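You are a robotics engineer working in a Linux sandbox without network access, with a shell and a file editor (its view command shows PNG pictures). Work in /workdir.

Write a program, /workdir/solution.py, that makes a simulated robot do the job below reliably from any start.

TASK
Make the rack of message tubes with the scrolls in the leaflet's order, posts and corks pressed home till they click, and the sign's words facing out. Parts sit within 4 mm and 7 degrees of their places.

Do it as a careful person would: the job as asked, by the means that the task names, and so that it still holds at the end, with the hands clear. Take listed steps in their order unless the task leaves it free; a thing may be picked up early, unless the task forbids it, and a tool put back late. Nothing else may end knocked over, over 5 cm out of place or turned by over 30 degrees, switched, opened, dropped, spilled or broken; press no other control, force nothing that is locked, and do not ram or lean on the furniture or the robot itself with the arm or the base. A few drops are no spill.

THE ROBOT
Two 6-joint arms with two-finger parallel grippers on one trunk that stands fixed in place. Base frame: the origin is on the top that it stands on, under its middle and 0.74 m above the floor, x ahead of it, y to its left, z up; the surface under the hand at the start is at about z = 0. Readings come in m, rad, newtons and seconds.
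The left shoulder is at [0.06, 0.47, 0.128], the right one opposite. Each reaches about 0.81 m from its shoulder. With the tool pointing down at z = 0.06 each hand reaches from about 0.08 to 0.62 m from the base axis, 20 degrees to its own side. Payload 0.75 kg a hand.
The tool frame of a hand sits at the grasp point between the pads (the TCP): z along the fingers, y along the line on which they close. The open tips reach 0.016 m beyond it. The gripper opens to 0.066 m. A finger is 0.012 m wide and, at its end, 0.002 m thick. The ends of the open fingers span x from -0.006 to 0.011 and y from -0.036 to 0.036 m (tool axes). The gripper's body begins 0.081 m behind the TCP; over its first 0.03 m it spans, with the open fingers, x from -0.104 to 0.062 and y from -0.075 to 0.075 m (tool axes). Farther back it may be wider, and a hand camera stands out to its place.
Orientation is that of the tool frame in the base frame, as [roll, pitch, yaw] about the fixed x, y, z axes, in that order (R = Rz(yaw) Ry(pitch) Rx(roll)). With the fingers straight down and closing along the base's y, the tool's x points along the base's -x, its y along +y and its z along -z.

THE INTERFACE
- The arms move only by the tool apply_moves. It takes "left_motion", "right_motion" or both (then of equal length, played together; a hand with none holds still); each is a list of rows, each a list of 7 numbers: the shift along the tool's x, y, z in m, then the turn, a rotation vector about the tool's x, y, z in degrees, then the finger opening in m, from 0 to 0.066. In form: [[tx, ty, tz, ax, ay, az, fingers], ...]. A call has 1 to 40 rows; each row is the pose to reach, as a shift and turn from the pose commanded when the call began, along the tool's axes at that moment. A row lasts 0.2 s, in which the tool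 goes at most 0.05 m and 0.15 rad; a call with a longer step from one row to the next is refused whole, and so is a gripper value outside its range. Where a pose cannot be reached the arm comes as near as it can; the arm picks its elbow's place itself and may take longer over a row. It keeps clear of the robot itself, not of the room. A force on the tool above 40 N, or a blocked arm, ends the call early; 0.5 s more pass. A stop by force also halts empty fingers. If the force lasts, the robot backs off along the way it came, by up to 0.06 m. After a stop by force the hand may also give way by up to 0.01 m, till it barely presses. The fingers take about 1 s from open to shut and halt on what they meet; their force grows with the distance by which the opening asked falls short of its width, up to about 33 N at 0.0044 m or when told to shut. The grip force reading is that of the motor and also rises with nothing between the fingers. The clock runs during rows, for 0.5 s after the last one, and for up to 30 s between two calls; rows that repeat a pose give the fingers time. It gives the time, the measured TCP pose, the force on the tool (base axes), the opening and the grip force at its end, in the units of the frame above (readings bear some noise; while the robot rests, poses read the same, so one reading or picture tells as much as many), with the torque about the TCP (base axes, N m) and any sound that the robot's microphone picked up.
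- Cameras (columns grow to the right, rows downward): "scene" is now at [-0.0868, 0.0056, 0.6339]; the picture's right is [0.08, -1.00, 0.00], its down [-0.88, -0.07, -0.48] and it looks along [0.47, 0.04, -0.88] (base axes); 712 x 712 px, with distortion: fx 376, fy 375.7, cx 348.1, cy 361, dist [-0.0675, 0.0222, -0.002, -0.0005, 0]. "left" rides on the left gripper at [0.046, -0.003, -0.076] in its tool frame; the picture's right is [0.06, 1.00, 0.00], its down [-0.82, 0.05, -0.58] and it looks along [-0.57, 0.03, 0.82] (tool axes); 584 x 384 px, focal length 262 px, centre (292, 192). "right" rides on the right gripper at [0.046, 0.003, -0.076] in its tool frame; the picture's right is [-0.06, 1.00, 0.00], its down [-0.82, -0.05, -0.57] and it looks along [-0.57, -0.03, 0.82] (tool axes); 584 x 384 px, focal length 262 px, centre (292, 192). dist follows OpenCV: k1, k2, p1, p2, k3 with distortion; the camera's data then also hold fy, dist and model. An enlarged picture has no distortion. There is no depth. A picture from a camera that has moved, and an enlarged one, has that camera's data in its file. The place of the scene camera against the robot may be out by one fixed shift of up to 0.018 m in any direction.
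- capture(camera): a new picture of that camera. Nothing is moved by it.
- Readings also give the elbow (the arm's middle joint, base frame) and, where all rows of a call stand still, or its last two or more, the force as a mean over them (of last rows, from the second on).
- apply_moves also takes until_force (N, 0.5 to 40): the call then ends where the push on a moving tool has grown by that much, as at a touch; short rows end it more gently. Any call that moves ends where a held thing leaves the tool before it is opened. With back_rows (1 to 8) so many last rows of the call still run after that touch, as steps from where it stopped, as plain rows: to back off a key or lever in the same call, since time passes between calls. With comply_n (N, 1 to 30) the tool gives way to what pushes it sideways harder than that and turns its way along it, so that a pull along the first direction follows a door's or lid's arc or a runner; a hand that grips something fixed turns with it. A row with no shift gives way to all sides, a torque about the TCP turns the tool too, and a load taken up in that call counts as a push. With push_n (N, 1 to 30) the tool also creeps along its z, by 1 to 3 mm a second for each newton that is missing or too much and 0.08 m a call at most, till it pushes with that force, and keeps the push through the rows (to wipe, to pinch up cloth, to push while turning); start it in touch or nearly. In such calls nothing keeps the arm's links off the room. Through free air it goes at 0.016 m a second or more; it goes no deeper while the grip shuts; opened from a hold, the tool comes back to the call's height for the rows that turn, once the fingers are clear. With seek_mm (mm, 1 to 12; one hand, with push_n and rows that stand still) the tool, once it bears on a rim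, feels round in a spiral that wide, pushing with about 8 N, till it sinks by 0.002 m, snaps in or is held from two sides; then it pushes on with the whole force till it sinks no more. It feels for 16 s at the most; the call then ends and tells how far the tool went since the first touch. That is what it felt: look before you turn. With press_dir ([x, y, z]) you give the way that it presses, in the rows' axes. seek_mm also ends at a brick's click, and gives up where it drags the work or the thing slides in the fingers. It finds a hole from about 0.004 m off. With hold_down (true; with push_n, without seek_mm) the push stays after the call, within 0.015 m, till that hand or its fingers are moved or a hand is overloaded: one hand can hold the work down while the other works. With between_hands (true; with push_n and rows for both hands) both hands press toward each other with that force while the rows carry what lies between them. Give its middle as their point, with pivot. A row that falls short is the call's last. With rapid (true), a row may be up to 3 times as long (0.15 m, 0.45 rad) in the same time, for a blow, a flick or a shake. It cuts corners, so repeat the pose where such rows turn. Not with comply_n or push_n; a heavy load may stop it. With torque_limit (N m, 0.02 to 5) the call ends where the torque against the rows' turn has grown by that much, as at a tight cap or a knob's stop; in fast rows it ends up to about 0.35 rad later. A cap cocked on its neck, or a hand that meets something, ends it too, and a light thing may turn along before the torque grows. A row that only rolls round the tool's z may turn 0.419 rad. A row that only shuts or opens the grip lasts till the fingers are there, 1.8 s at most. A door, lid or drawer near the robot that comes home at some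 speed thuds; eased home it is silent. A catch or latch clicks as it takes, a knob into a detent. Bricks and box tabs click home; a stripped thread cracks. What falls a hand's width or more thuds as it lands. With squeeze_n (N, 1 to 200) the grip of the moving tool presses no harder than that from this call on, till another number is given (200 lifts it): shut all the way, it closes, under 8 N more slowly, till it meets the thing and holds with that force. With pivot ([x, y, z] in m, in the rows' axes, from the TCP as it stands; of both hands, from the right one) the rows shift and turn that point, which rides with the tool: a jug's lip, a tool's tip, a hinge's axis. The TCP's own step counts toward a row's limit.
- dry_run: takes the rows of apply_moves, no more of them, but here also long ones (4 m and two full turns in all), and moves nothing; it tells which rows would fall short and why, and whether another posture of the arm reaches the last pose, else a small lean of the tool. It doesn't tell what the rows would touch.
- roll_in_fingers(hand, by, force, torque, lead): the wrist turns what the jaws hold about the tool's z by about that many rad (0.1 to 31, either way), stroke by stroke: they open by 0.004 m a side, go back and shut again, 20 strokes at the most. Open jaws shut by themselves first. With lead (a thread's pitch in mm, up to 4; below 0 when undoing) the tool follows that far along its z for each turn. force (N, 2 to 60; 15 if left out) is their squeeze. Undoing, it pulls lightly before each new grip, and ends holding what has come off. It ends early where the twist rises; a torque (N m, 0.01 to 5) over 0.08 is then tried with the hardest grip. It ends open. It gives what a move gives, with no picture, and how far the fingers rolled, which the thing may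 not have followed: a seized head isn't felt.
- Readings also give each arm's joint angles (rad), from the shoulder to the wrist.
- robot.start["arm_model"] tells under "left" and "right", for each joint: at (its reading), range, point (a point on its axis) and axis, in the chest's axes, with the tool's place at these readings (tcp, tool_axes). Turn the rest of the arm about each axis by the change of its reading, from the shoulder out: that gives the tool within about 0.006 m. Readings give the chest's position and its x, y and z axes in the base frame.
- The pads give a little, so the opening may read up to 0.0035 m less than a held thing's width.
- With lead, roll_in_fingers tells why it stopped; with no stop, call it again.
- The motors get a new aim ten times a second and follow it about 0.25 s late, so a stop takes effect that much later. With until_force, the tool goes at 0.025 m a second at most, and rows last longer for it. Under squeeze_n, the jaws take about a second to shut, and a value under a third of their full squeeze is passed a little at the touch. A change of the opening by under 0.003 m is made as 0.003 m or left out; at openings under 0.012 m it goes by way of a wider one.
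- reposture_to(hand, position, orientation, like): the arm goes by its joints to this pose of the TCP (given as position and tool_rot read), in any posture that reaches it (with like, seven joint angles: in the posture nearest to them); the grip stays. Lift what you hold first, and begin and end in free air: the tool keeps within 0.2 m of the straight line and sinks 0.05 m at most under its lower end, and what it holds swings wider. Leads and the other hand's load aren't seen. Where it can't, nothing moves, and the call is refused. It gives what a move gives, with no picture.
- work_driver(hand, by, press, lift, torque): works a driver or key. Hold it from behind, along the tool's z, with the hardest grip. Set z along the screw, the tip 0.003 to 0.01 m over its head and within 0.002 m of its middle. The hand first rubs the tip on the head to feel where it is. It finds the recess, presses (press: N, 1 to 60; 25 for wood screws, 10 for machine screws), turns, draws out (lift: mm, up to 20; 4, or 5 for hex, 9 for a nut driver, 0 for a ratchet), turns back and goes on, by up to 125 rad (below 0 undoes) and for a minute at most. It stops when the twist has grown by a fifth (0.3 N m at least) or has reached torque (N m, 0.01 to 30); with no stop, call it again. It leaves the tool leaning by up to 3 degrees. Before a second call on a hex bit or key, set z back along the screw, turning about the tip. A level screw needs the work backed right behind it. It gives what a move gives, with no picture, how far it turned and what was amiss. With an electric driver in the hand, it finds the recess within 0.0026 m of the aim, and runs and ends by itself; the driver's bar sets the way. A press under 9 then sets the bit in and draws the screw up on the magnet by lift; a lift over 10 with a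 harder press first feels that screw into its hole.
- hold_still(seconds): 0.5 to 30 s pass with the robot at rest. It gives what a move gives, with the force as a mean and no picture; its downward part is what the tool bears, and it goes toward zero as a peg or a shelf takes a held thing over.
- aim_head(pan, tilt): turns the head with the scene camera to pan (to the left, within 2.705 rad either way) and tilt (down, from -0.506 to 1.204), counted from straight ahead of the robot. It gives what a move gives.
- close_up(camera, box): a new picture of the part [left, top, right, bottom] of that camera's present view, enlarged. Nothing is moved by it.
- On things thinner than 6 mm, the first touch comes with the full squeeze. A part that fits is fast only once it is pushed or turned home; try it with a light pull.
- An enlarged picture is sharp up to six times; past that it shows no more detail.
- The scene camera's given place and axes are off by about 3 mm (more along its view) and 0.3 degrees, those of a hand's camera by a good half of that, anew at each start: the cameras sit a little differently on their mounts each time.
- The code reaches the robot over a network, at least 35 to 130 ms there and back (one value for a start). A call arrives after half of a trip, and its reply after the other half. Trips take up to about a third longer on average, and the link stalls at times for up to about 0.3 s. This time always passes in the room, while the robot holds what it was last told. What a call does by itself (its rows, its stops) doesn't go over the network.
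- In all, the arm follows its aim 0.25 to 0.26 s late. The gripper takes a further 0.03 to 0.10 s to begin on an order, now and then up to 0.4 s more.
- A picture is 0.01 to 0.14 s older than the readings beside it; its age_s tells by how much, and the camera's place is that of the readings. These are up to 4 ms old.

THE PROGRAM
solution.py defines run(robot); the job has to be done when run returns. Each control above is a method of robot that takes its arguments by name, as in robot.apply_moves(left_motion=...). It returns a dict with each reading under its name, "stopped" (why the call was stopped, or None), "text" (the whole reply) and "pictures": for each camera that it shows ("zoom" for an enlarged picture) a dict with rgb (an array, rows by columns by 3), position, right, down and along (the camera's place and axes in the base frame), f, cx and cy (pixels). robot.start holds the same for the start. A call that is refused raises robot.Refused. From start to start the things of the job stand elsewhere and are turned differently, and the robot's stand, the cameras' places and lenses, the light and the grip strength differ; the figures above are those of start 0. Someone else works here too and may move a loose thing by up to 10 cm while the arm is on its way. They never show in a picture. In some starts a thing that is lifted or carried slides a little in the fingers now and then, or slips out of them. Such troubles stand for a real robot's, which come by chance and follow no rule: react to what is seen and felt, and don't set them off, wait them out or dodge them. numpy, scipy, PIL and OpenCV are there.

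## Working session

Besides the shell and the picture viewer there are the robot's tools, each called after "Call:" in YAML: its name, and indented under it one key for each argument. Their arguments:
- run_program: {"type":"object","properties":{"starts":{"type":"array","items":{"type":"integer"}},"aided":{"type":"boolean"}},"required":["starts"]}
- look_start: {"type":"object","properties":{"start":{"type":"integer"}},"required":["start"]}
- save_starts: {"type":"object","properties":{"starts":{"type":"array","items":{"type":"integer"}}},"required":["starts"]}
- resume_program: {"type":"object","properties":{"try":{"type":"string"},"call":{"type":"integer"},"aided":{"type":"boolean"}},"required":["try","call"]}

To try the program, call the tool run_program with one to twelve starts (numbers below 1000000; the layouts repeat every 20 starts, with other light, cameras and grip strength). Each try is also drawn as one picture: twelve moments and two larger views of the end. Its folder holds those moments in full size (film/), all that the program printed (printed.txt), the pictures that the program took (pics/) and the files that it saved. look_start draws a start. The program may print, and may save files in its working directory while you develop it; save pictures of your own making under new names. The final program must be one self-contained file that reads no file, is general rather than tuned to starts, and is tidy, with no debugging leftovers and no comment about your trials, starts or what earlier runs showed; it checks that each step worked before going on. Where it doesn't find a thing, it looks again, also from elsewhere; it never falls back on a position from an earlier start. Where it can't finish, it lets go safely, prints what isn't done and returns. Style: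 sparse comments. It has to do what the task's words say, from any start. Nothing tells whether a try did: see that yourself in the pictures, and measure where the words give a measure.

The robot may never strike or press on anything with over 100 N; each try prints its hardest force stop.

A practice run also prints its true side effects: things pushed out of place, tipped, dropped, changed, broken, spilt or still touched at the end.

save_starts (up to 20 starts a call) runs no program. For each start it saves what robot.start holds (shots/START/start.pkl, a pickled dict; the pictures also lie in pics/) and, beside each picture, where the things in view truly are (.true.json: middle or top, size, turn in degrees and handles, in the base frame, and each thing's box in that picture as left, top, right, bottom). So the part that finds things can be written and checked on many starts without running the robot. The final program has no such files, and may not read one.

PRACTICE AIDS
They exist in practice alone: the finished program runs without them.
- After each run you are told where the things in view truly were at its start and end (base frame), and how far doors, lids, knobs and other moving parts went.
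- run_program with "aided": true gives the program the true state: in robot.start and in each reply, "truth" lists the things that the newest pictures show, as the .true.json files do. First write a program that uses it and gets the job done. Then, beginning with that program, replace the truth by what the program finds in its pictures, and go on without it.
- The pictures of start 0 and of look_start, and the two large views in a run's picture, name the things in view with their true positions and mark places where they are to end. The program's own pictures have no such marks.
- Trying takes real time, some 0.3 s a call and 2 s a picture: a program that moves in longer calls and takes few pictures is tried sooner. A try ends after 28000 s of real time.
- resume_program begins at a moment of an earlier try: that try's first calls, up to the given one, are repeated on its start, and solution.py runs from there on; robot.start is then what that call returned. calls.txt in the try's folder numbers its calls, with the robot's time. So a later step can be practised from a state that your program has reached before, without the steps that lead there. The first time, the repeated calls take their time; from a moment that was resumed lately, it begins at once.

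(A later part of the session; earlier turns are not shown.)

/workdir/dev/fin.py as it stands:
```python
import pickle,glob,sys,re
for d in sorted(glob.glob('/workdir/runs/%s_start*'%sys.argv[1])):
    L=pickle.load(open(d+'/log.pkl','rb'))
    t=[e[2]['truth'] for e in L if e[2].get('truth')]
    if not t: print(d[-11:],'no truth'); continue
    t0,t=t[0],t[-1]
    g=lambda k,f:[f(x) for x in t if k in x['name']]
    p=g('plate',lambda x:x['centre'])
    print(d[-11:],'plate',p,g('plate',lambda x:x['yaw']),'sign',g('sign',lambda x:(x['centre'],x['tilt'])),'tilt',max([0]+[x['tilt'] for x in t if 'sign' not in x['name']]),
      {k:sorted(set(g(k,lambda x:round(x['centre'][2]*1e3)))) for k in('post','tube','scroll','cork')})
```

Call:
run_program:
  starts: [3,6,9,17]
  aided: true

```text
start 3: the program ran to its end; ended at 1356 s after 913 calls; force stops 0; side effects: none; picture: runs/081_start3/film.png
truly, at the start (base frame, m): rack top plate middle [0.27, 0.015, 0.021], turned -90.0 degrees; message tube middle [0.491, 0.413, 0.053], turned 81.0 degrees; pink message scroll middle [0.437, -0.292, 0.046], turned -90.0 degrees; message tube middle [0.584, 0.303, 0.012], turned 84.0 degrees; yellow message scroll middle [0.437, -0.151, 0.046], turned -90.0 degrees; message tube middle [0.325, 0.308, 0.053], turned -26.0 degrees; green message scroll middle [0.437, -0.339, 0.046], turned -90.0 degrees; message tube middle [0.49, 0.114, 0.053], turned -2.0 degrees; blue message scroll middle [0.437, -0.198, 0.046], turned -90.0 degrees; message tube middle [0.447, 0.119, 0.053], turned -109.0 degrees; purple message scroll middle [0.437, -0.245, 0.046], turned -90.0 degrees; rack sign middle [0.27, -0.225, 0.025], turned -90.0 degrees; rack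 post middle [0.214, 0.102, 0.019], turned -5.0 degrees; rack post middle [0.237, 0.319, 0.019], turned -140.0 degrees; cork stopper middle [0.346, 0.376, 0.021], turned -38.0 degrees; cork stopper middle [0.392, 0.29, 0.021], turned 95.0 degrees
truly, at the end (base frame, m): rack top plate middle [0.39, 0.015, 0.069], turned -90.0 degrees; message tube middle [0.389, 0.016, 0.063], turned 31.0 degrees; pink message scroll middle [0.387, 0.094, 0.057], turned 47.0 degrees; message tube middle [0.388, 0.095, 0.063], turned -30.0 degrees; yellow message scroll middle [0.39, 0.055, 0.057], turned -60.0 degrees; message tube middle [0.389, -0.065, 0.063], turned -59.0 degrees; green message scroll middle [0.39, 0.017, 0.057], turned -46.0 degrees; message tube middle [0.388, 0.055, 0.063], turned -23.0 degrees; blue message scroll middle [0.389, -0.026, 0.057], turned -46.0 degrees; message tube middle [0.389, -0.025, 0.063], turned -129.0 degrees; purple message scroll middle [0.391, -0.065, 0.057], turned -80.0 degrees; rack sign middle [0.355, 0.016, 0.035], turned -90.0 degrees; rack post middle [0.388, 0.126, 0.051], turned -94.0 degrees; rack post middle [0.39, -0.094, 0.051], turned 66.0 degrees; cork stopper middle [0.388, 0.095, 0.107], turned -67.0 degrees; cork stopper middle [0.389, 0.016, 0.107], turned 47.0 degrees
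setback: the tube is not where it was
setback: the tube is not where it was
setback: the scroll didn't go into its tube, which may be upside down

start 6: the program ran to its end; ended at 1382 s after 964 calls; force stops 0; side effects: none; picture: runs/081_start6/film.png
truly, at the start (base frame, m): rack top plate middle [0.27, 0.015, 0.021], turned -90.0 degrees; message tube middle [0.336, 0.277, 0.053], turned -102.0 degrees; pink message scroll middle [0.437, -0.292, 0.046], turned -90.0 degrees; message tube middle [0.412, 0.465, 0.012], turned -5.0 degrees; yellow message scroll middle [0.437, -0.151, 0.046], turned -90.0 degrees; message tube middle [0.519, 0.317, 0.053], turned -158.0 degrees; green message scroll middle [0.437, -0.339, 0.046], turned -90.0 degrees; message tube middle [0.493, 0.193, 0.053], turned -62.0 degrees; blue message scroll middle [0.437, -0.198, 0.046], turned -90.0 degrees; message tube middle [0.458, -0.016, 0.053], turned 51.0 degrees; purple message scroll middle [0.437, -0.245, 0.046], turned -90.0 degrees; rack sign middle [0.27, -0.225, 0.025], turned -90.0 degrees; rack post middle [0.184, -0.057, 0.009], turned -178.0 degrees; rack post middle [0.179, 0.008, 0.009], turned 44.0 degrees; cork stopper middle [0.508, 0.264, 0.021], turned -102.0 degrees; cork stopper middle [0.337, 0.432, 0.013], turned -180.0 degrees
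truly, at the end (base frame, m): rack top plate middle [0.389, 0.014, 0.069], turned -90.0 degrees; message tube middle [0.388, 0.015, 0.063], turned -132.0 degrees; pink message scroll middle [0.39, 0.095, 0.057], turned -75.0 degrees; message tube middle [0.387, 0.095, 0.063], turned 150.0 degrees; yellow message scroll middle [0.389, 0.056, 0.057], turned -59.0 degrees; message tube middle [0.389, -0.025, 0.063], turned 157.0 degrees; green message scroll middle [0.39, 0.016, 0.057], turned -54.0 degrees; message tube middle [0.387, 0.055, 0.063], turned -92.0 degrees; blue message scroll middle [0.391, -0.026, 0.057], turned -49.0 degrees; message tube middle [0.388, -0.065, 0.063], turned 51.0 degrees; purple message scroll middle [0.388, -0.064, 0.057], turned -80.0 degrees; rack sign middle [0.355, 0.015, 0.035], turned -90.0 degrees; rack post middle [0.389, -0.095, 0.051], turned 175.0 degrees; rack post middle [0.388, 0.125, 0.051], turned -126.0 degrees; cork stopper middle [0.388, 0.095, 0.107], turned -121.0 degrees; cork stopper middle [0.388, -0.065, 0.107], turned -22.0 degrees
setback: the post is not where it was
setback: the scroll didn't go into its tube, which may be upside down
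setback: the base is not where it was

start 9: the program ran to its end; ended at 1290 s after 935 calls; force stops 0; side effects: none; picture: runs/081_start9/film.png
truly, at the start (base frame, m): rack top plate middle [0.27, 0.015, 0.021], turned -90.0 degrees; message tube middle [0.577, 0.259, 0.012], turned -95.0 degrees; pink message scroll middle [0.437, -0.292, 0.046], turned -90.0 degrees; message tube middle [0.32, 0.429, 0.043], turned -52.0 degrees; yellow message scroll middle [0.437, -0.151, 0.046], turned -90.0 degrees; message tube middle [0.583, 0.329, 0.012], turned 90.0 degrees; green message scroll middle [0.437, -0.339, 0.046], turned -90.0 degrees; message tube middle [0.508, 0.199, 0.053], turned 150.0 degrees; blue message scroll middle [0.437, -0.198, 0.046], turned -90.0 degrees; message tube middle [0.398, 0.204, 0.053], turned 42.0 degrees; purple message scroll middle [0.437, -0.245, 0.046], turned -90.0 degrees; rack sign middle [0.27, -0.225, 0.025], turned -90.0 degrees; rack post middle [0.167, 0.254, 0.009], turned 170.0 degrees; rack post middle [0.258, 0.315, 0.019], turned 58.0 degrees; cork stopper middle [0.363, 0.317, 0.021], turned 38.0 degrees; cork stopper middle [0.325, 0.271, 0.021], turned 105.0 degrees
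truly, at the end (base frame, m): rack top plate middle [0.39, 0.015, 0.069], turned -90.0 degrees; message tube middle [0.388, 0.095, 0.063], turned 137.0 degrees; pink message scroll middle [0.389, 0.095, 0.057], turned -47.0 degrees; message tube middle [0.388, 0.016, 0.063], turned -101.0 degrees; yellow message scroll middle [0.389, 0.055, 0.057], turned 5.0 degrees; message tube middle [0.389, 0.056, 0.063], turned -36.0 degrees; green message scroll middle [0.39, 0.016, 0.057], turned -45.0 degrees; message tube middle [0.388, -0.025, 0.063], turned 120.0 degrees; blue message scroll middle [0.389, -0.024, 0.057], turned -47.0 degrees; message tube middle [0.389, -0.065, 0.063], turned 22.0 degrees; purple message scroll middle [0.389, -0.065, 0.057], turned -80.0 degrees; rack sign middle [0.355, 0.016, 0.035], turned -90.0 degrees; rack post middle [0.388, 0.125, 0.051], turned 6.0 degrees; rack post middle [0.389, -0.095, 0.051], turned 136.0 degrees; cork stopper middle [0.388, 0.095, 0.107], turned 29.0 degrees; cork stopper middle [0.389, 0.056, 0.107], turned 86.0 degrees
setback: the scroll didn't go into its tube, which may be upside down
setback: the fingers missed the scroll
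setback: the base is not where it was

start 17: the program ran to its end; ended at 1469 s after 1016 calls; force stops 0; side effects: none; picture: runs/081_start17/film.png
truly, at the start (base frame, m): rack top plate middle [0.27, 0.015, 0.021], turned -90.0 degrees; message tube middle [0.527, 0.468, 0.012], turned 176.0 degrees; pink message scroll middle [0.437, -0.292, 0.046], turned -90.0 degrees; message tube middle [0.434, 0.468, 0.012], turned 0.0 degrees; yellow message scroll middle [0.437, -0.151, 0.046], turned -90.0 degrees; message tube middle [0.344, 0.413, 0.053], turned -117.0 degrees; green message scroll middle [0.437, -0.339, 0.046], turned -90.0 degrees; message tube middle [0.399, 0.225, 0.053], turned -113.0 degrees; blue message scroll middle [0.437, -0.198, 0.046], turned -90.0 degrees; message tube middle [0.487, 0.146, 0.053], turned -147.0 degrees; purple message scroll middle [0.437, -0.245, 0.046], turned -90.0 degrees; rack sign middle [0.27, -0.225, 0.025], turned -90.0 degrees; rack post middle [0.187, 0.097, 0.013], turned 118.0 degrees; rack post middle [0.212, 0.297, 0.019], turned 161.0 degrees; cork stopper middle [0.385, 0.303, 0.021], turned 20.0 degrees; cork stopper middle [0.52, 0.294, 0.021], turned 70.0 degrees
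truly, at the end (base frame, m): rack top plate middle [0.389, 0.015, 0.069], turned -90.0 degrees; message tube middle [0.388, 0.056, 0.063], turned 0.0 degrees; pink message scroll middle [0.386, 0.097, 0.057], turned -24.0 degrees; message tube middle [0.387, 0.095, 0.063], turned -113.0 degrees; yellow message scroll middle [0.389, 0.054, 0.057], turned -25.0 degrees; message tube middle [0.388, 0.015, 0.063], turned -173.0 degrees; green message scroll middle [0.388, 0.016, 0.057], turned -53.0 degrees; message tube middle [0.389, -0.025, 0.063], turned -133.0 degrees; blue message scroll middle [0.39, -0.025, 0.057], turned -59.0 degrees; message tube middle [0.389, -0.065, 0.063], turned -166.0 degrees; purple message scroll middle [0.388, -0.065, 0.057], turned -81.0 degrees; rack sign middle [0.354, 0.015, 0.035], turned -90.0 degrees; rack post middle [0.388, -0.095, 0.051], turned 146.0 degrees; rack post middle [0.387, 0.125, 0.051], turned 4.0 degrees; cork stopper middle [0.388, 0.056, 0.107], turned -9.0 degrees; cork stopper middle [0.387, 0.095, 0.107], turned 41.0 degrees
setback: the scroll didn't go into its tube, which may be upside down
setback: the scroll didn't go into its tube, which may be upside down
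```

```bash
cd /workdir; python3 dev/fin.py 081; for s in 3 6 9 17; do echo == $s; grep -nE "FORCED|SETBACK|STEP|PLAN|FLIPPED|SURVEY" runs/081_start$s/notes.txt | awk '/STEP 10/{p=1} /STEP 15/{p=0} p' | cut -c1-170 | head -40; done
```

```text
081_start17 plate [[0.389, 0.015, 0.069]] [-90.0] sign [([0.354, 0.015, 0.035], 0)] tilt 180 {'post': [51], 'tube': [63], 'scroll': [57], 'cork': [107]}
/081_start3 plate [[0.39, 0.015, 0.069]] [-90.0] sign [([0.355, 0.016, 0.035], 0)] tilt 180 {'post': [51], 'tube': [63], 'scroll': [57], 'cork': [107]}
/081_start6 plate [[0.389, 0.014, 0.069]] [-90.0] sign [([0.355, 0.015, 0.035], 0)] tilt 0 {'post': [51], 'tube': [63], 'scroll': [57], 'cork': [107]}
/081_start9 plate [[0.39, 0.015, 0.069]] [-90.0] sign [([0.355, 0.016, 0.035], 0)] tilt 180 {'post': [51], 'tube': [63], 'scroll': [57], 'cork': [107]}
== 3
366:[383] STEP 10 scroll 0.08
367:[383] PLAN scroll cost 2.13 right from [  71.9 -306.9   46.3] up 1.0 pitch 42 goal cpu 0.1
431:[450] SETBACK the scroll didn't go into its tube, which may be upside down
443:[488] SURVEY c[ 16 177  21]:1.36 c[-19 361  21]:1.34 c[131   8  20]:1.33 c[ 27 275  20]:1.30 c[   2 -409   11]:1.25 t[23 80 63]:0.89
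444:[488] SETBACK no room for the right hand with the scroll
450:[498] PLAN tube cost 8.38 left from [22.9 80.3 62.6] up -1.0 pitch -135 (array([-121.2,  253.2,   22.7]), 0) cpu 2.3
465:[516] PLAN tube cost 3.7 left from [-99.6 290.3  22.8] up 0.0 pitch 52 goal cpu 1.8
493:[543] PLAN scroll cost 1.84 right from [-129.4 -121.7   34.5] up 0.6 pitch 42 goal cpu 0.1
495:[548] SETBACK the scroll lies otherwise than it seemed
496:[549] PLAN scroll cost 2.68 left from [-134.5 -141.    19.2] up 0.0 pitch 52 goal cpu 0.1
515:[573] STEP 11 scroll 0.04
516:[573] PLAN scroll cost 1.23 right from [  71.8 -165.9   46.3] up 1.0 pitch 32 goal cpu 0.2
535:[598] STEP 12 scroll 0
536:[598] PLAN scroll cost 0.78 right from [  71.9 -353.9   46.3] up 1.0 pitch 32 goal cpu 0.2
555:[620] STEP 13 scroll -0.04
556:[620] PLAN scroll cost 0.66 right from [  71.8 -212.9   46.3] up 1.0 pitch 22 goal cpu 0.2
575:[643] STEP 14 scroll -0.08
576:[643] PLAN scroll cost 0.381 right from [  71.9 -259.9   46.3] up 1.0 pitch 12 goal cpu 0.2
== 6
331:[353] STEP 10 scroll 0.08
332:[353] PLAN scroll cost 2.19 right from [  72.2 -306.9   46.1] up 1.0 pitch 42 goal cpu 0.2
396:[425] SETBACK the scroll didn't go into its tube, which may be upside down
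408:[454] SURVEY t[23 82 62]:0.91 c[143 249  20]:1.35 c[81 59 20]:1.33 c[ 122 -191   20]:1.26 c[-28 416  13]:1.10 c[  77 -393   22]:1.02
409:[454] SETBACK no room for the right hand with the scroll
410:[454] SETBACK no room for the right hand with the scroll
411:[454] SETBACK no room for the right hand with the scroll
412:[454] SETBACK no room for the right hand with the scroll
418:[464] PLAN tube cost 8.87 left from [22.7 82.  62.4] up -1.0 pitch 135 (array([-91.2, 233.2,  22.7]), 0) cpu 2.2
429:[483] PLAN tube cost 3.8 left from [-70.3 271.6  22.8] up 0.0 pitch 52 goal cpu 1.5
459:[512] PLAN scroll cost 1.83 right from [ -29.1 -181.8   38.9] up 0.7 pitch 42 goal cpu 0.3
461:[517] SETBACK the scroll lies otherwise than it seemed
462:[518] PLAN scroll cost 4.34 right from [ -31.1 -187.2   16.4] up 0.0 pitch 60 goal cpu 0.3
480:[541] SETBACK the base is not where it was
491:[579] SURVEY c[143 249  20]:1.35 c[81 59 20]:1.33 c[ 122 -191   20]:1.26 c[-28 416  13]:1.10 c[  78 -393   20]:1.02
495:[581] STEP 11 scroll 0.04
496:[581] PLAN scroll cost 1.76 right from [  71.7 -166.    46.5] up 1.0 pitch 32 goal cpu 0.2
515:[604] STEP 12 scroll 0
516:[604] PLAN scroll cost 0.787 right from [  72.3 -354.    46.1] up 1.0 pitch 32 goal cpu 0.2
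535:[626] STEP 13 scroll -0.04
536:[626] PLAN scroll cost 0.675 right from [  71.8 -213.    46.4] up 1.0 pitch 22 goal cpu 0.2
555:[650] STEP 14 scroll -0.08
556:[650] PLAN scroll cost 0.409 right from [  72.  -260.    46.3] up 1.0 pitch 12 goal cpu 0.2
== 9
326:[324] STEP 10 scroll 0.08
327:[324] PLAN scroll cost 2.13 right from [  71.7 -306.8   46.5] up 1.0 pitch 42 goal cpu 0.2
346:[346] STEP 11 scroll 0.04
347:[346] PLAN scroll cost 1.08 right from [  71.7 -165.8   46.5] up 1.0 pitch 32 goal cpu 0.2
411:[413] SETBACK the scroll didn't go into its tube, which may be upside down
423:[451] SURVEY t[23 42 63]:0.91 c[ -2 302  20]:1.35 c[-40 256  20]:1.34 c[ 93 -75  19]:1.30 c[ -47 -183   20]:1.30 c[   4 -265   20]:1.25
429:[461] PLAN tube cost 11.1 left from [23.  42.2 62.7] up -1.0 pitch 150 (array([-38.7, 376.8,  22.7]), 0) cpu 2.3
447:[479] PLAN tube cost 5.08 left from [-59.2 339.5  22.8] up 0.0 pitch 52 goal cpu 1.8
475:[505] PLAN scroll cost 1.47 right from [-131.6   -0.6   36.5] up 0.7 pitch 42 goal cpu 0.2
479:[514] SETBACK the fingers missed the scroll
492:[543] SURVEY c[ -2 302  20]:1.35 c[-40 256  20]:1.34 c[ 94 -74  20]:1.30 c[ -47 -183   20]:1.30 c[   4 -265   20]:1.25 s[-129  -11   17]:1.26
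493:[543] PLAN scroll cost 3.69 left from [-129.4  -11.2   16.6] up -0.0 pitch 60 goal cpu 0.3
501:[557] SETBACK the base is not where it was
512:[595] SURVEY c[ -2 302  20]:1.35 c[-40 256  20]:1.34 c[ 93 -74  19]:1.30 c[ -47 -183   20]:1.30 c[   4 -265   20]:1.25
513:[595] PLAN scroll cost 7.71 left from [-138.4  432.5  272.7] up 0.5 pitch 60 (array([-76.5, 311.4,  16.5]), 0) cpu 0.5
519:[606] PLAN scroll cost 3.6 left from [-63.3 339.2  16.5] up 0.0 pitch 60 goal cpu 0.2
538:[629] STEP 12 scroll 0
539:[629] PLAN scroll cost 0.85 right from [  71.7 -353.8   46.4] up 1.0 pitch 32 goal cpu 0.2
558:[652] STEP 13 scroll -0.04
559:[652] PLAN scroll cost 0.652 right from [  71.6 -212.8   46.5] up 1.0 pitch 22 goal cpu 0.2
578:[674] STEP 14 scroll -0.08
579:[674] PLAN scroll cost 0.387 right from [  71.7 -259.8   46.5] up 1.0 pitch 12 goal cpu 0.2
== 17
297:[303] STEP 10 scroll 0.08
298:[303] PLAN scroll cost 2.07 right from [  72.  -307.    46.2] up 1.0 pitch 42 goal cpu 0.2
362:[371] SETBACK the scroll didn't go into its tube, which may be upside down
374:[409] SURVEY t[22 81 63]:0.84 c[ 20 288  20]:1.37 c[155 279  20]:1.35 c[142 -46  20]:1.32 c[107  51  20]:1.31 c[ 112 -231   21]:1.16
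380:[419] PLAN tube cost 8 left from [22.  80.8 62.7] up -1.0 pitch 135 (array([-91.2, 233.2,  22.7]), 0) cpu 1.4
391:[439] PLAN tube cost 3.09 left from [-70.1 270.6  22.8] up 0.0 pitch 42 goal cpu 1.9
419:[465] PLAN scroll cost 1.74 right from [-131.3   -1.    34.4] up 0.6 pitch 42 goal cpu 0.3
421:[470] SETBACK the scroll lies otherwise than it seemed
422:[471] PLAN scroll cost 3.55 left from [-130.3   -7.5   16.9] up 0.0 pitch 60 goal cpu 0.2
441:[495] STEP 11 scroll 0.04
442:[495] PLAN scroll cost 1.2 right from [  71.7 -165.8   46.6] up 1.0 pitch 32 goal cpu 0.2
506:[563] SETBACK the scroll didn't go into its tube, which may be upside down
518:[592] SURVEY t[23 42 62]:0.90 c[ 20 288  20]:1.37 c[155 279  20]:1.35 c[142 -46  20]:1.32 c[107  51  20]:1.31 c[ 112 -231   21]:1.16
524:[603] PLAN tube cost 11.4 left from [22.8 41.8 62.3] up -1.0 pitch 135 (array([-91.2, 233.2,  22.7]), 0) cpu 1.8
535:[622] PLAN tube cost 4.44 left from [-70.  269.7  22.8] up 0.0 pitch 42 goal cpu 1.5
563:[648] PLAN scroll cost 0.802 left from [-129.6    0.4   40.1] up 0.8 pitch 42 goal cpu 0.2
565:[652] SETBACK the scroll lies otherwise than it seemed
566:[653] PLAN scroll cost 3.88 left from [-131.4  -18.6   16.6] up -0.0 pitch 60 goal cpu 0.2
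585:[676] STEP 12 scroll 0
586:[676] PLAN scroll cost 0.857 right from [  71.8 -353.8   46.3] up 1.0 pitch 32 goal cpu 0.2
605:[700] STEP 13 scroll -0.04
606:[700] PLAN scroll cost 0.649 right from [  71.8 -212.8   46.4] up 1.0 pitch 22 goal cpu 0.2
625:[727] STEP 14 scroll -0.08
626:[727] PLAN scroll cost 0.391 right from [  71.8 -259.8   46.4] up 1.0 pitch 12 goal cpu 0.2
```

```bash
cd /workdir; cat dev/fin.py; grep -n "FLIPS\|UNLIKE_ENDS" src/*.py; cat src/b_things.py
```

```text
import pickle,glob,sys,re
for d in sorted(glob.glob('/workdir/runs/%s_start*'%sys.argv[1])):
    L=pickle.load(open(d+'/log.pkl','rb'))
    t=[e[2]['truth'] for e in L if e[2].get('truth')]
    if not t: print(d[-11:],'no truth'); continue
    t0,t=t[0],t[-1]
    g=lambda k,f:[f(x) for x in t if k in x['name']]
    p=g('plate',lambda x:x['centre'])
    print(d[-11:],'plate',p,g('plate',lambda x:x['yaw']),'sign',g('sign',lambda x:(x['centre'],x['tilt'])),'tilt',max([0]+[x['tilt'] for x in t if 'sign' not in x['name']]),
      {k:sorted(set(g(k,lambda x:round(x['centre'][2]*1e3)))) for k in('post','tube','scroll','cork')})
src/b_things.py:33:UNLIKE_ENDS, LONG = ('post', 'tube', 'cork'), ('post', 'tube', 'scroll')
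src/b_things.py:35:FLIPS = {kind: frame([0, 0, z], turn(0, np.pi))
src/d_find.py:165:        flip = {'base': frame(R=turn(2, np.pi)), 'post': FLIPS['post'], 'cork': FLIPS['cork']}.get(kind)
src/d_find.py:287:    if thing.kind not in UNLIKE_ENDS or thing.kind == 'post' and thing.standing and not thing.bearer:
src/d_find.py:289:    rival = Thing(thing.kind, thing.pose @ FLIPS[thing.kind])
src/h_hands.py:57:    if thing.kind in UNLIKE_ENDS and telling and slide(refit_ends) and thing.pose[:3, 2] @ pose[:3, 2] < 0:
src/h_hands.py:198:                things[0].pose = things[0].pose @ FLIPS[kind]
src/i_job.py:189:    site.mounted('tube', y).rest_on(None, site.place('tube', y) @ FLIPS['tube'])
# ---------------------------------------------------------------- the things of the job

MAT_HALF, MAT_TOP = np.array([0.16, 0.40]), 0.010
GRID_PITCH, TABLE_END = 0.010, 0.605
ROW_X, POCKETS, STUDS = 0.008, np.arange(2, -3, -1) * 0.040, (0.110, -0.110)
SLOT_X = -0.026
BASE_HEIGHT, POCKET_DEPTH, SLOT_DEPTH = 0.016, 0.006, 0.006
POST_BODY, SOCKET_RADIUS = 0.040, 0.0042

# A solid is (radius or box half sizes, bottom, top); a hole is (x, y, radius) in the top face.
SOLIDS = {
    'post': [(0.009, 0, POST_BODY), (0.004, POST_BODY, 0.050)],
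    'tube': [(0.01275, 0, 0.085)],
    'cork': [(0.008, 0, 0.009), (0.0125, 0.009, 0.0205)],
    'scroll': [(0.0065, 0, 0.066)],
    'plate': [((0.022, 0.125), 0, 0.006)],
    'sign': [((0.0025, 0.040), 0, 0.030)],
    'base': [((0.036, 0.125), 0, BASE_HEIGHT)],
    'tube block': [((0.022, 0.125), 0, 0.016)],
    'scroll block': [((0.018, 0.115), 0, 0.022)],
    'leaflet': [((0.001, 0.2125), 0, 0.302)],
    'plate stand': [((0.015, 0.004), 0, 0.008)],
    'sign stand': [((0.012, 0.026), 0, 0.010)],
}
HOLES = {
    'plate': [(0, y, 0.0134) for y in POCKETS] + [(0, y, 0.005) for y in STUDS],
    'base': [(ROW_X, y, 0.0134) for y in POCKETS],
    'tube block': [(0, k * 0.050, 0.0135) for k in range(-2, 3)],
    'scroll block': [(0, k * 0.047, 0.0075) for k in range(-2, 3)],
}
TUBE_WALLS = [(0.01275, 0.002, 0.085), (0.010, 0.004, 0.085)]
ROUND = ('post', 'tube', 'cork', 'scroll')
UNLIKE_ENDS, LONG = ('post', 'tube', 'cork'), ('post', 'tube', 'scroll')
# The turns that leave a thing's outline nearly as it was.
FLIPS = {kind: frame([0, 0, z], turn(0, np.pi))
         for kind, z in (('post', POST_BODY), ('tube', 0.085), ('cork', 0.0205), ('scroll', 0.066))}


class Thing:
    """A thing with its origin at its bottom; it moves along with its bearer, a hand or another thing."""
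    surety, doubtful = 0.03, False

    def __init__(self, kind, pose, hue=None):
        self.kind, self.hue = kind, hue
        self.bearer, self.seat, self.riders = None, pose, []
        self.solids = SOLIDS[kind]
        self.length = self.solids[-1][2]
        self.radius = max(np.ravel(s[0])[0] for s in self.solids)

    @property
    def pose(self):
        return self.bearer.pose @ self.seat if self.bearer else self.seat

    @pose.setter
    def pose(self, T):
        self.seat = inv(self.bearer.pose) @ T if self.bearer else T

    def rest_on(self, bearer, pose):
        self.bearer = bearer
        self.pose = pose

    def at(self, x=0.0, y=0.0, z=0.0):
        return self.pose[:3] @ [x, y, z, 1]

    @property
    def middle(self):
        return self.at(z=self.length / 2)

    @property
    def standing(self):
        return self.pose[2, 2] > 0.9

    @property
    def lying(self):
        return not self.bearer and abs(self.pose[2, 2]) < 0.9

    @property
    def propped(self):
        return self.kind in LONG and self.lying and self.middle[2] > MAT_TOP + self.radius + 0.004

    def hides(self, eye, points, grow=-0.0003):
        """Which of the points the thing hides from the eye."""
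        back = inv(self.pose)
        P = carry(back, points)
        d = carry(back, eye[None]) - P
        d = np.where(abs(d) < 1e-9, 1e-9, d)
        hidden = np.zeros(len(P), bool)
        for size, bottom, top in self.solids:
            spans = [((bottom - grow - P[:, 2]) / d[:, 2], (top + grow - P[:, 2]) / d[:, 2])]
            if self.kind in ROUND:
                a = (d[:, :2] ** 2).sum(1)
                b = (d[:, :2] * P[:, :2]).sum(1) / a
                s = np.sqrt(np.maximum(b * b - ((P[:, :2] ** 2).sum(1) - (size + grow) ** 2) / a, 0))
                spans.append((-b - s, -b + s))
            else:
                spans += [((-h - grow - P[:, k]) / d[:, k], (h + grow - P[:, k]) / d[:, k])
                          for k, h in enumerate(size)]
            spans = np.sort(spans, 1)
            hidden |= np.maximum(spans[:, 0].max(0), 0) < np.minimum(spans[:, 1].min(0), 1)
        return hidden

    def contour(self, eye, step=0.002):
        """The edges that show from the eye, in the thing's own frame."""
        e = carry(inv(self.pose), eye[None])[0]
        edges = [circle(*hole, self.length, step) for hole in HOLES.get(self.kind, [])]
        for size, bottom, top in TUBE_WALLS if self.kind == 'tube' else self.solids:
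            if self.kind in ROUND:
                spread = np.arccos(min(1, size / (norm(e[:2]) + 1e-9)))
                sides = [size * np.array([np.cos(a), np.sin(a)])
                         for a in np.arctan2(e[1], e[0]) + np.array([-spread, spread])]
                edges += [circle(0, 0, size, z, step) for z in (bottom, top)]
            else:
                sides = lattice([-1, 1], [-1, 1]) * size
                edges += [rectangle(0, 0, *size, z, 2 * step) for z in (bottom, top)]
            edges += [segment((*p, bottom), (*p, top), step) for p in sides]
        if self.kind == 'post':
            edges.append(circle(0, 0, SOCKET_RADIUS, 0, step / 2))
        if self.kind == 'base':
            edges.append(rectangle(SLOT_X, 0, 0.00275, 0.0405, self.length, 2 * step))
        edges = np.vstack(edges + [placed(t.seat, t.contour(eye, 2 * step)) for t in self.riders])
        if self.kind == 'tube':
            return edges
        return edges[~self.hides(eye, carry(self.pose, edges[:, :3]), -0.0001)]

    def corners(self):
        """Points whose hull is the thing, in its own frame."""
        rims = [circle(0, 0, size, z, 0.006) if self.kind in ROUND else rectangle(0, 0, *size, z, 0.008)
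                for size, *ends in self.solids for z in ends]
        return np.vstack(rims)[:, :3]

    def footprints(self):
        """Rows of x, y, yaw, half length, half width, corner radius, top."""
        if self.kind in ROUND and abs(self.pose[2, 2]) > 0.9:
            return [(*self.at(z=(bottom + top) / 2)[:2], 0, 0, 0, r, max(self.at(z=bottom)[2], self.at(z=top)[2]))
                    for r, bottom, top in self.solids]
        if self.kind == 'leaflet':
            yaw, half = np.arctan2(-self.pose[0, 1], self.pose[1, 1]), self.solids[0][0][1]
            return [(*(self.at(z=z)[:2] + [0.1, 0]), yaw, 0.1, half, 0, self.at(z=z + 0.03)[2])
                    for z in np.arange(0, self.length, 0.03)]
        P = carry(self.pose, self.corners())
        (x, y), (w, h), angle = cv2.minAreaRect(P[:, :2].astype('f4') * 1000)
        return [(x / 1000, y / 1000, angle * DEG, w / 2000, h / 2000, 0, P[:, 2].max())]


def lowest(thing, pose=None):
    return carry(thing.pose if pose is None else pose, thing.corners())[:, 2].min()


def hidden_by(things, eye, points, grow=-0.0003):
    hidden = np.zeros(len(points), bool)
    for thing in things:
        hidden |= thing.hides(eye, points, grow)
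    return hidden


def distances(footprints, points):
    """Distance of each point from the nearest of the upright columns."""
    nearest = np.full(points.shape[:-1], 1.0)
    lo, hi = points.reshape(-1, 3).min(0), points.reshape(-1, 3).max(0)
    for x, y, yaw, half_x, half_y, r, top in footprints:
        reach = np.hypot(half_x, half_y) + r + 0.04
        if top + 0.04 < lo[2] or (lo[:2] - reach > (x, y)).any() or (hi[:2] + reach < (x, y)).any():
            continue
        dx, dy = points[..., 0] - x, points[..., 1] - y
        c, s = np.cos(yaw), np.sin(yaw)
        u, v = abs(c * dx + s * dy) - half_x, abs(c * dy - s * dx) - half_y
        side = np.hypot(np.maximum(u, 0), np.maximum(v, 0)) + np.minimum(np.maximum(u, v), 0) - r
        above = points[..., 2] - top
        d = np.hypot(np.maximum(side, 0), np.maximum(above, 0)) + np.minimum(np.maximum(side, above), 0)
        nearest = np.minimum(nearest, d)
    return nearest


def floor_at(xy):
    return np.where((abs(xy[..., :2]) < MAT_HALF).all(-1), MAT_TOP, 0.0)
```

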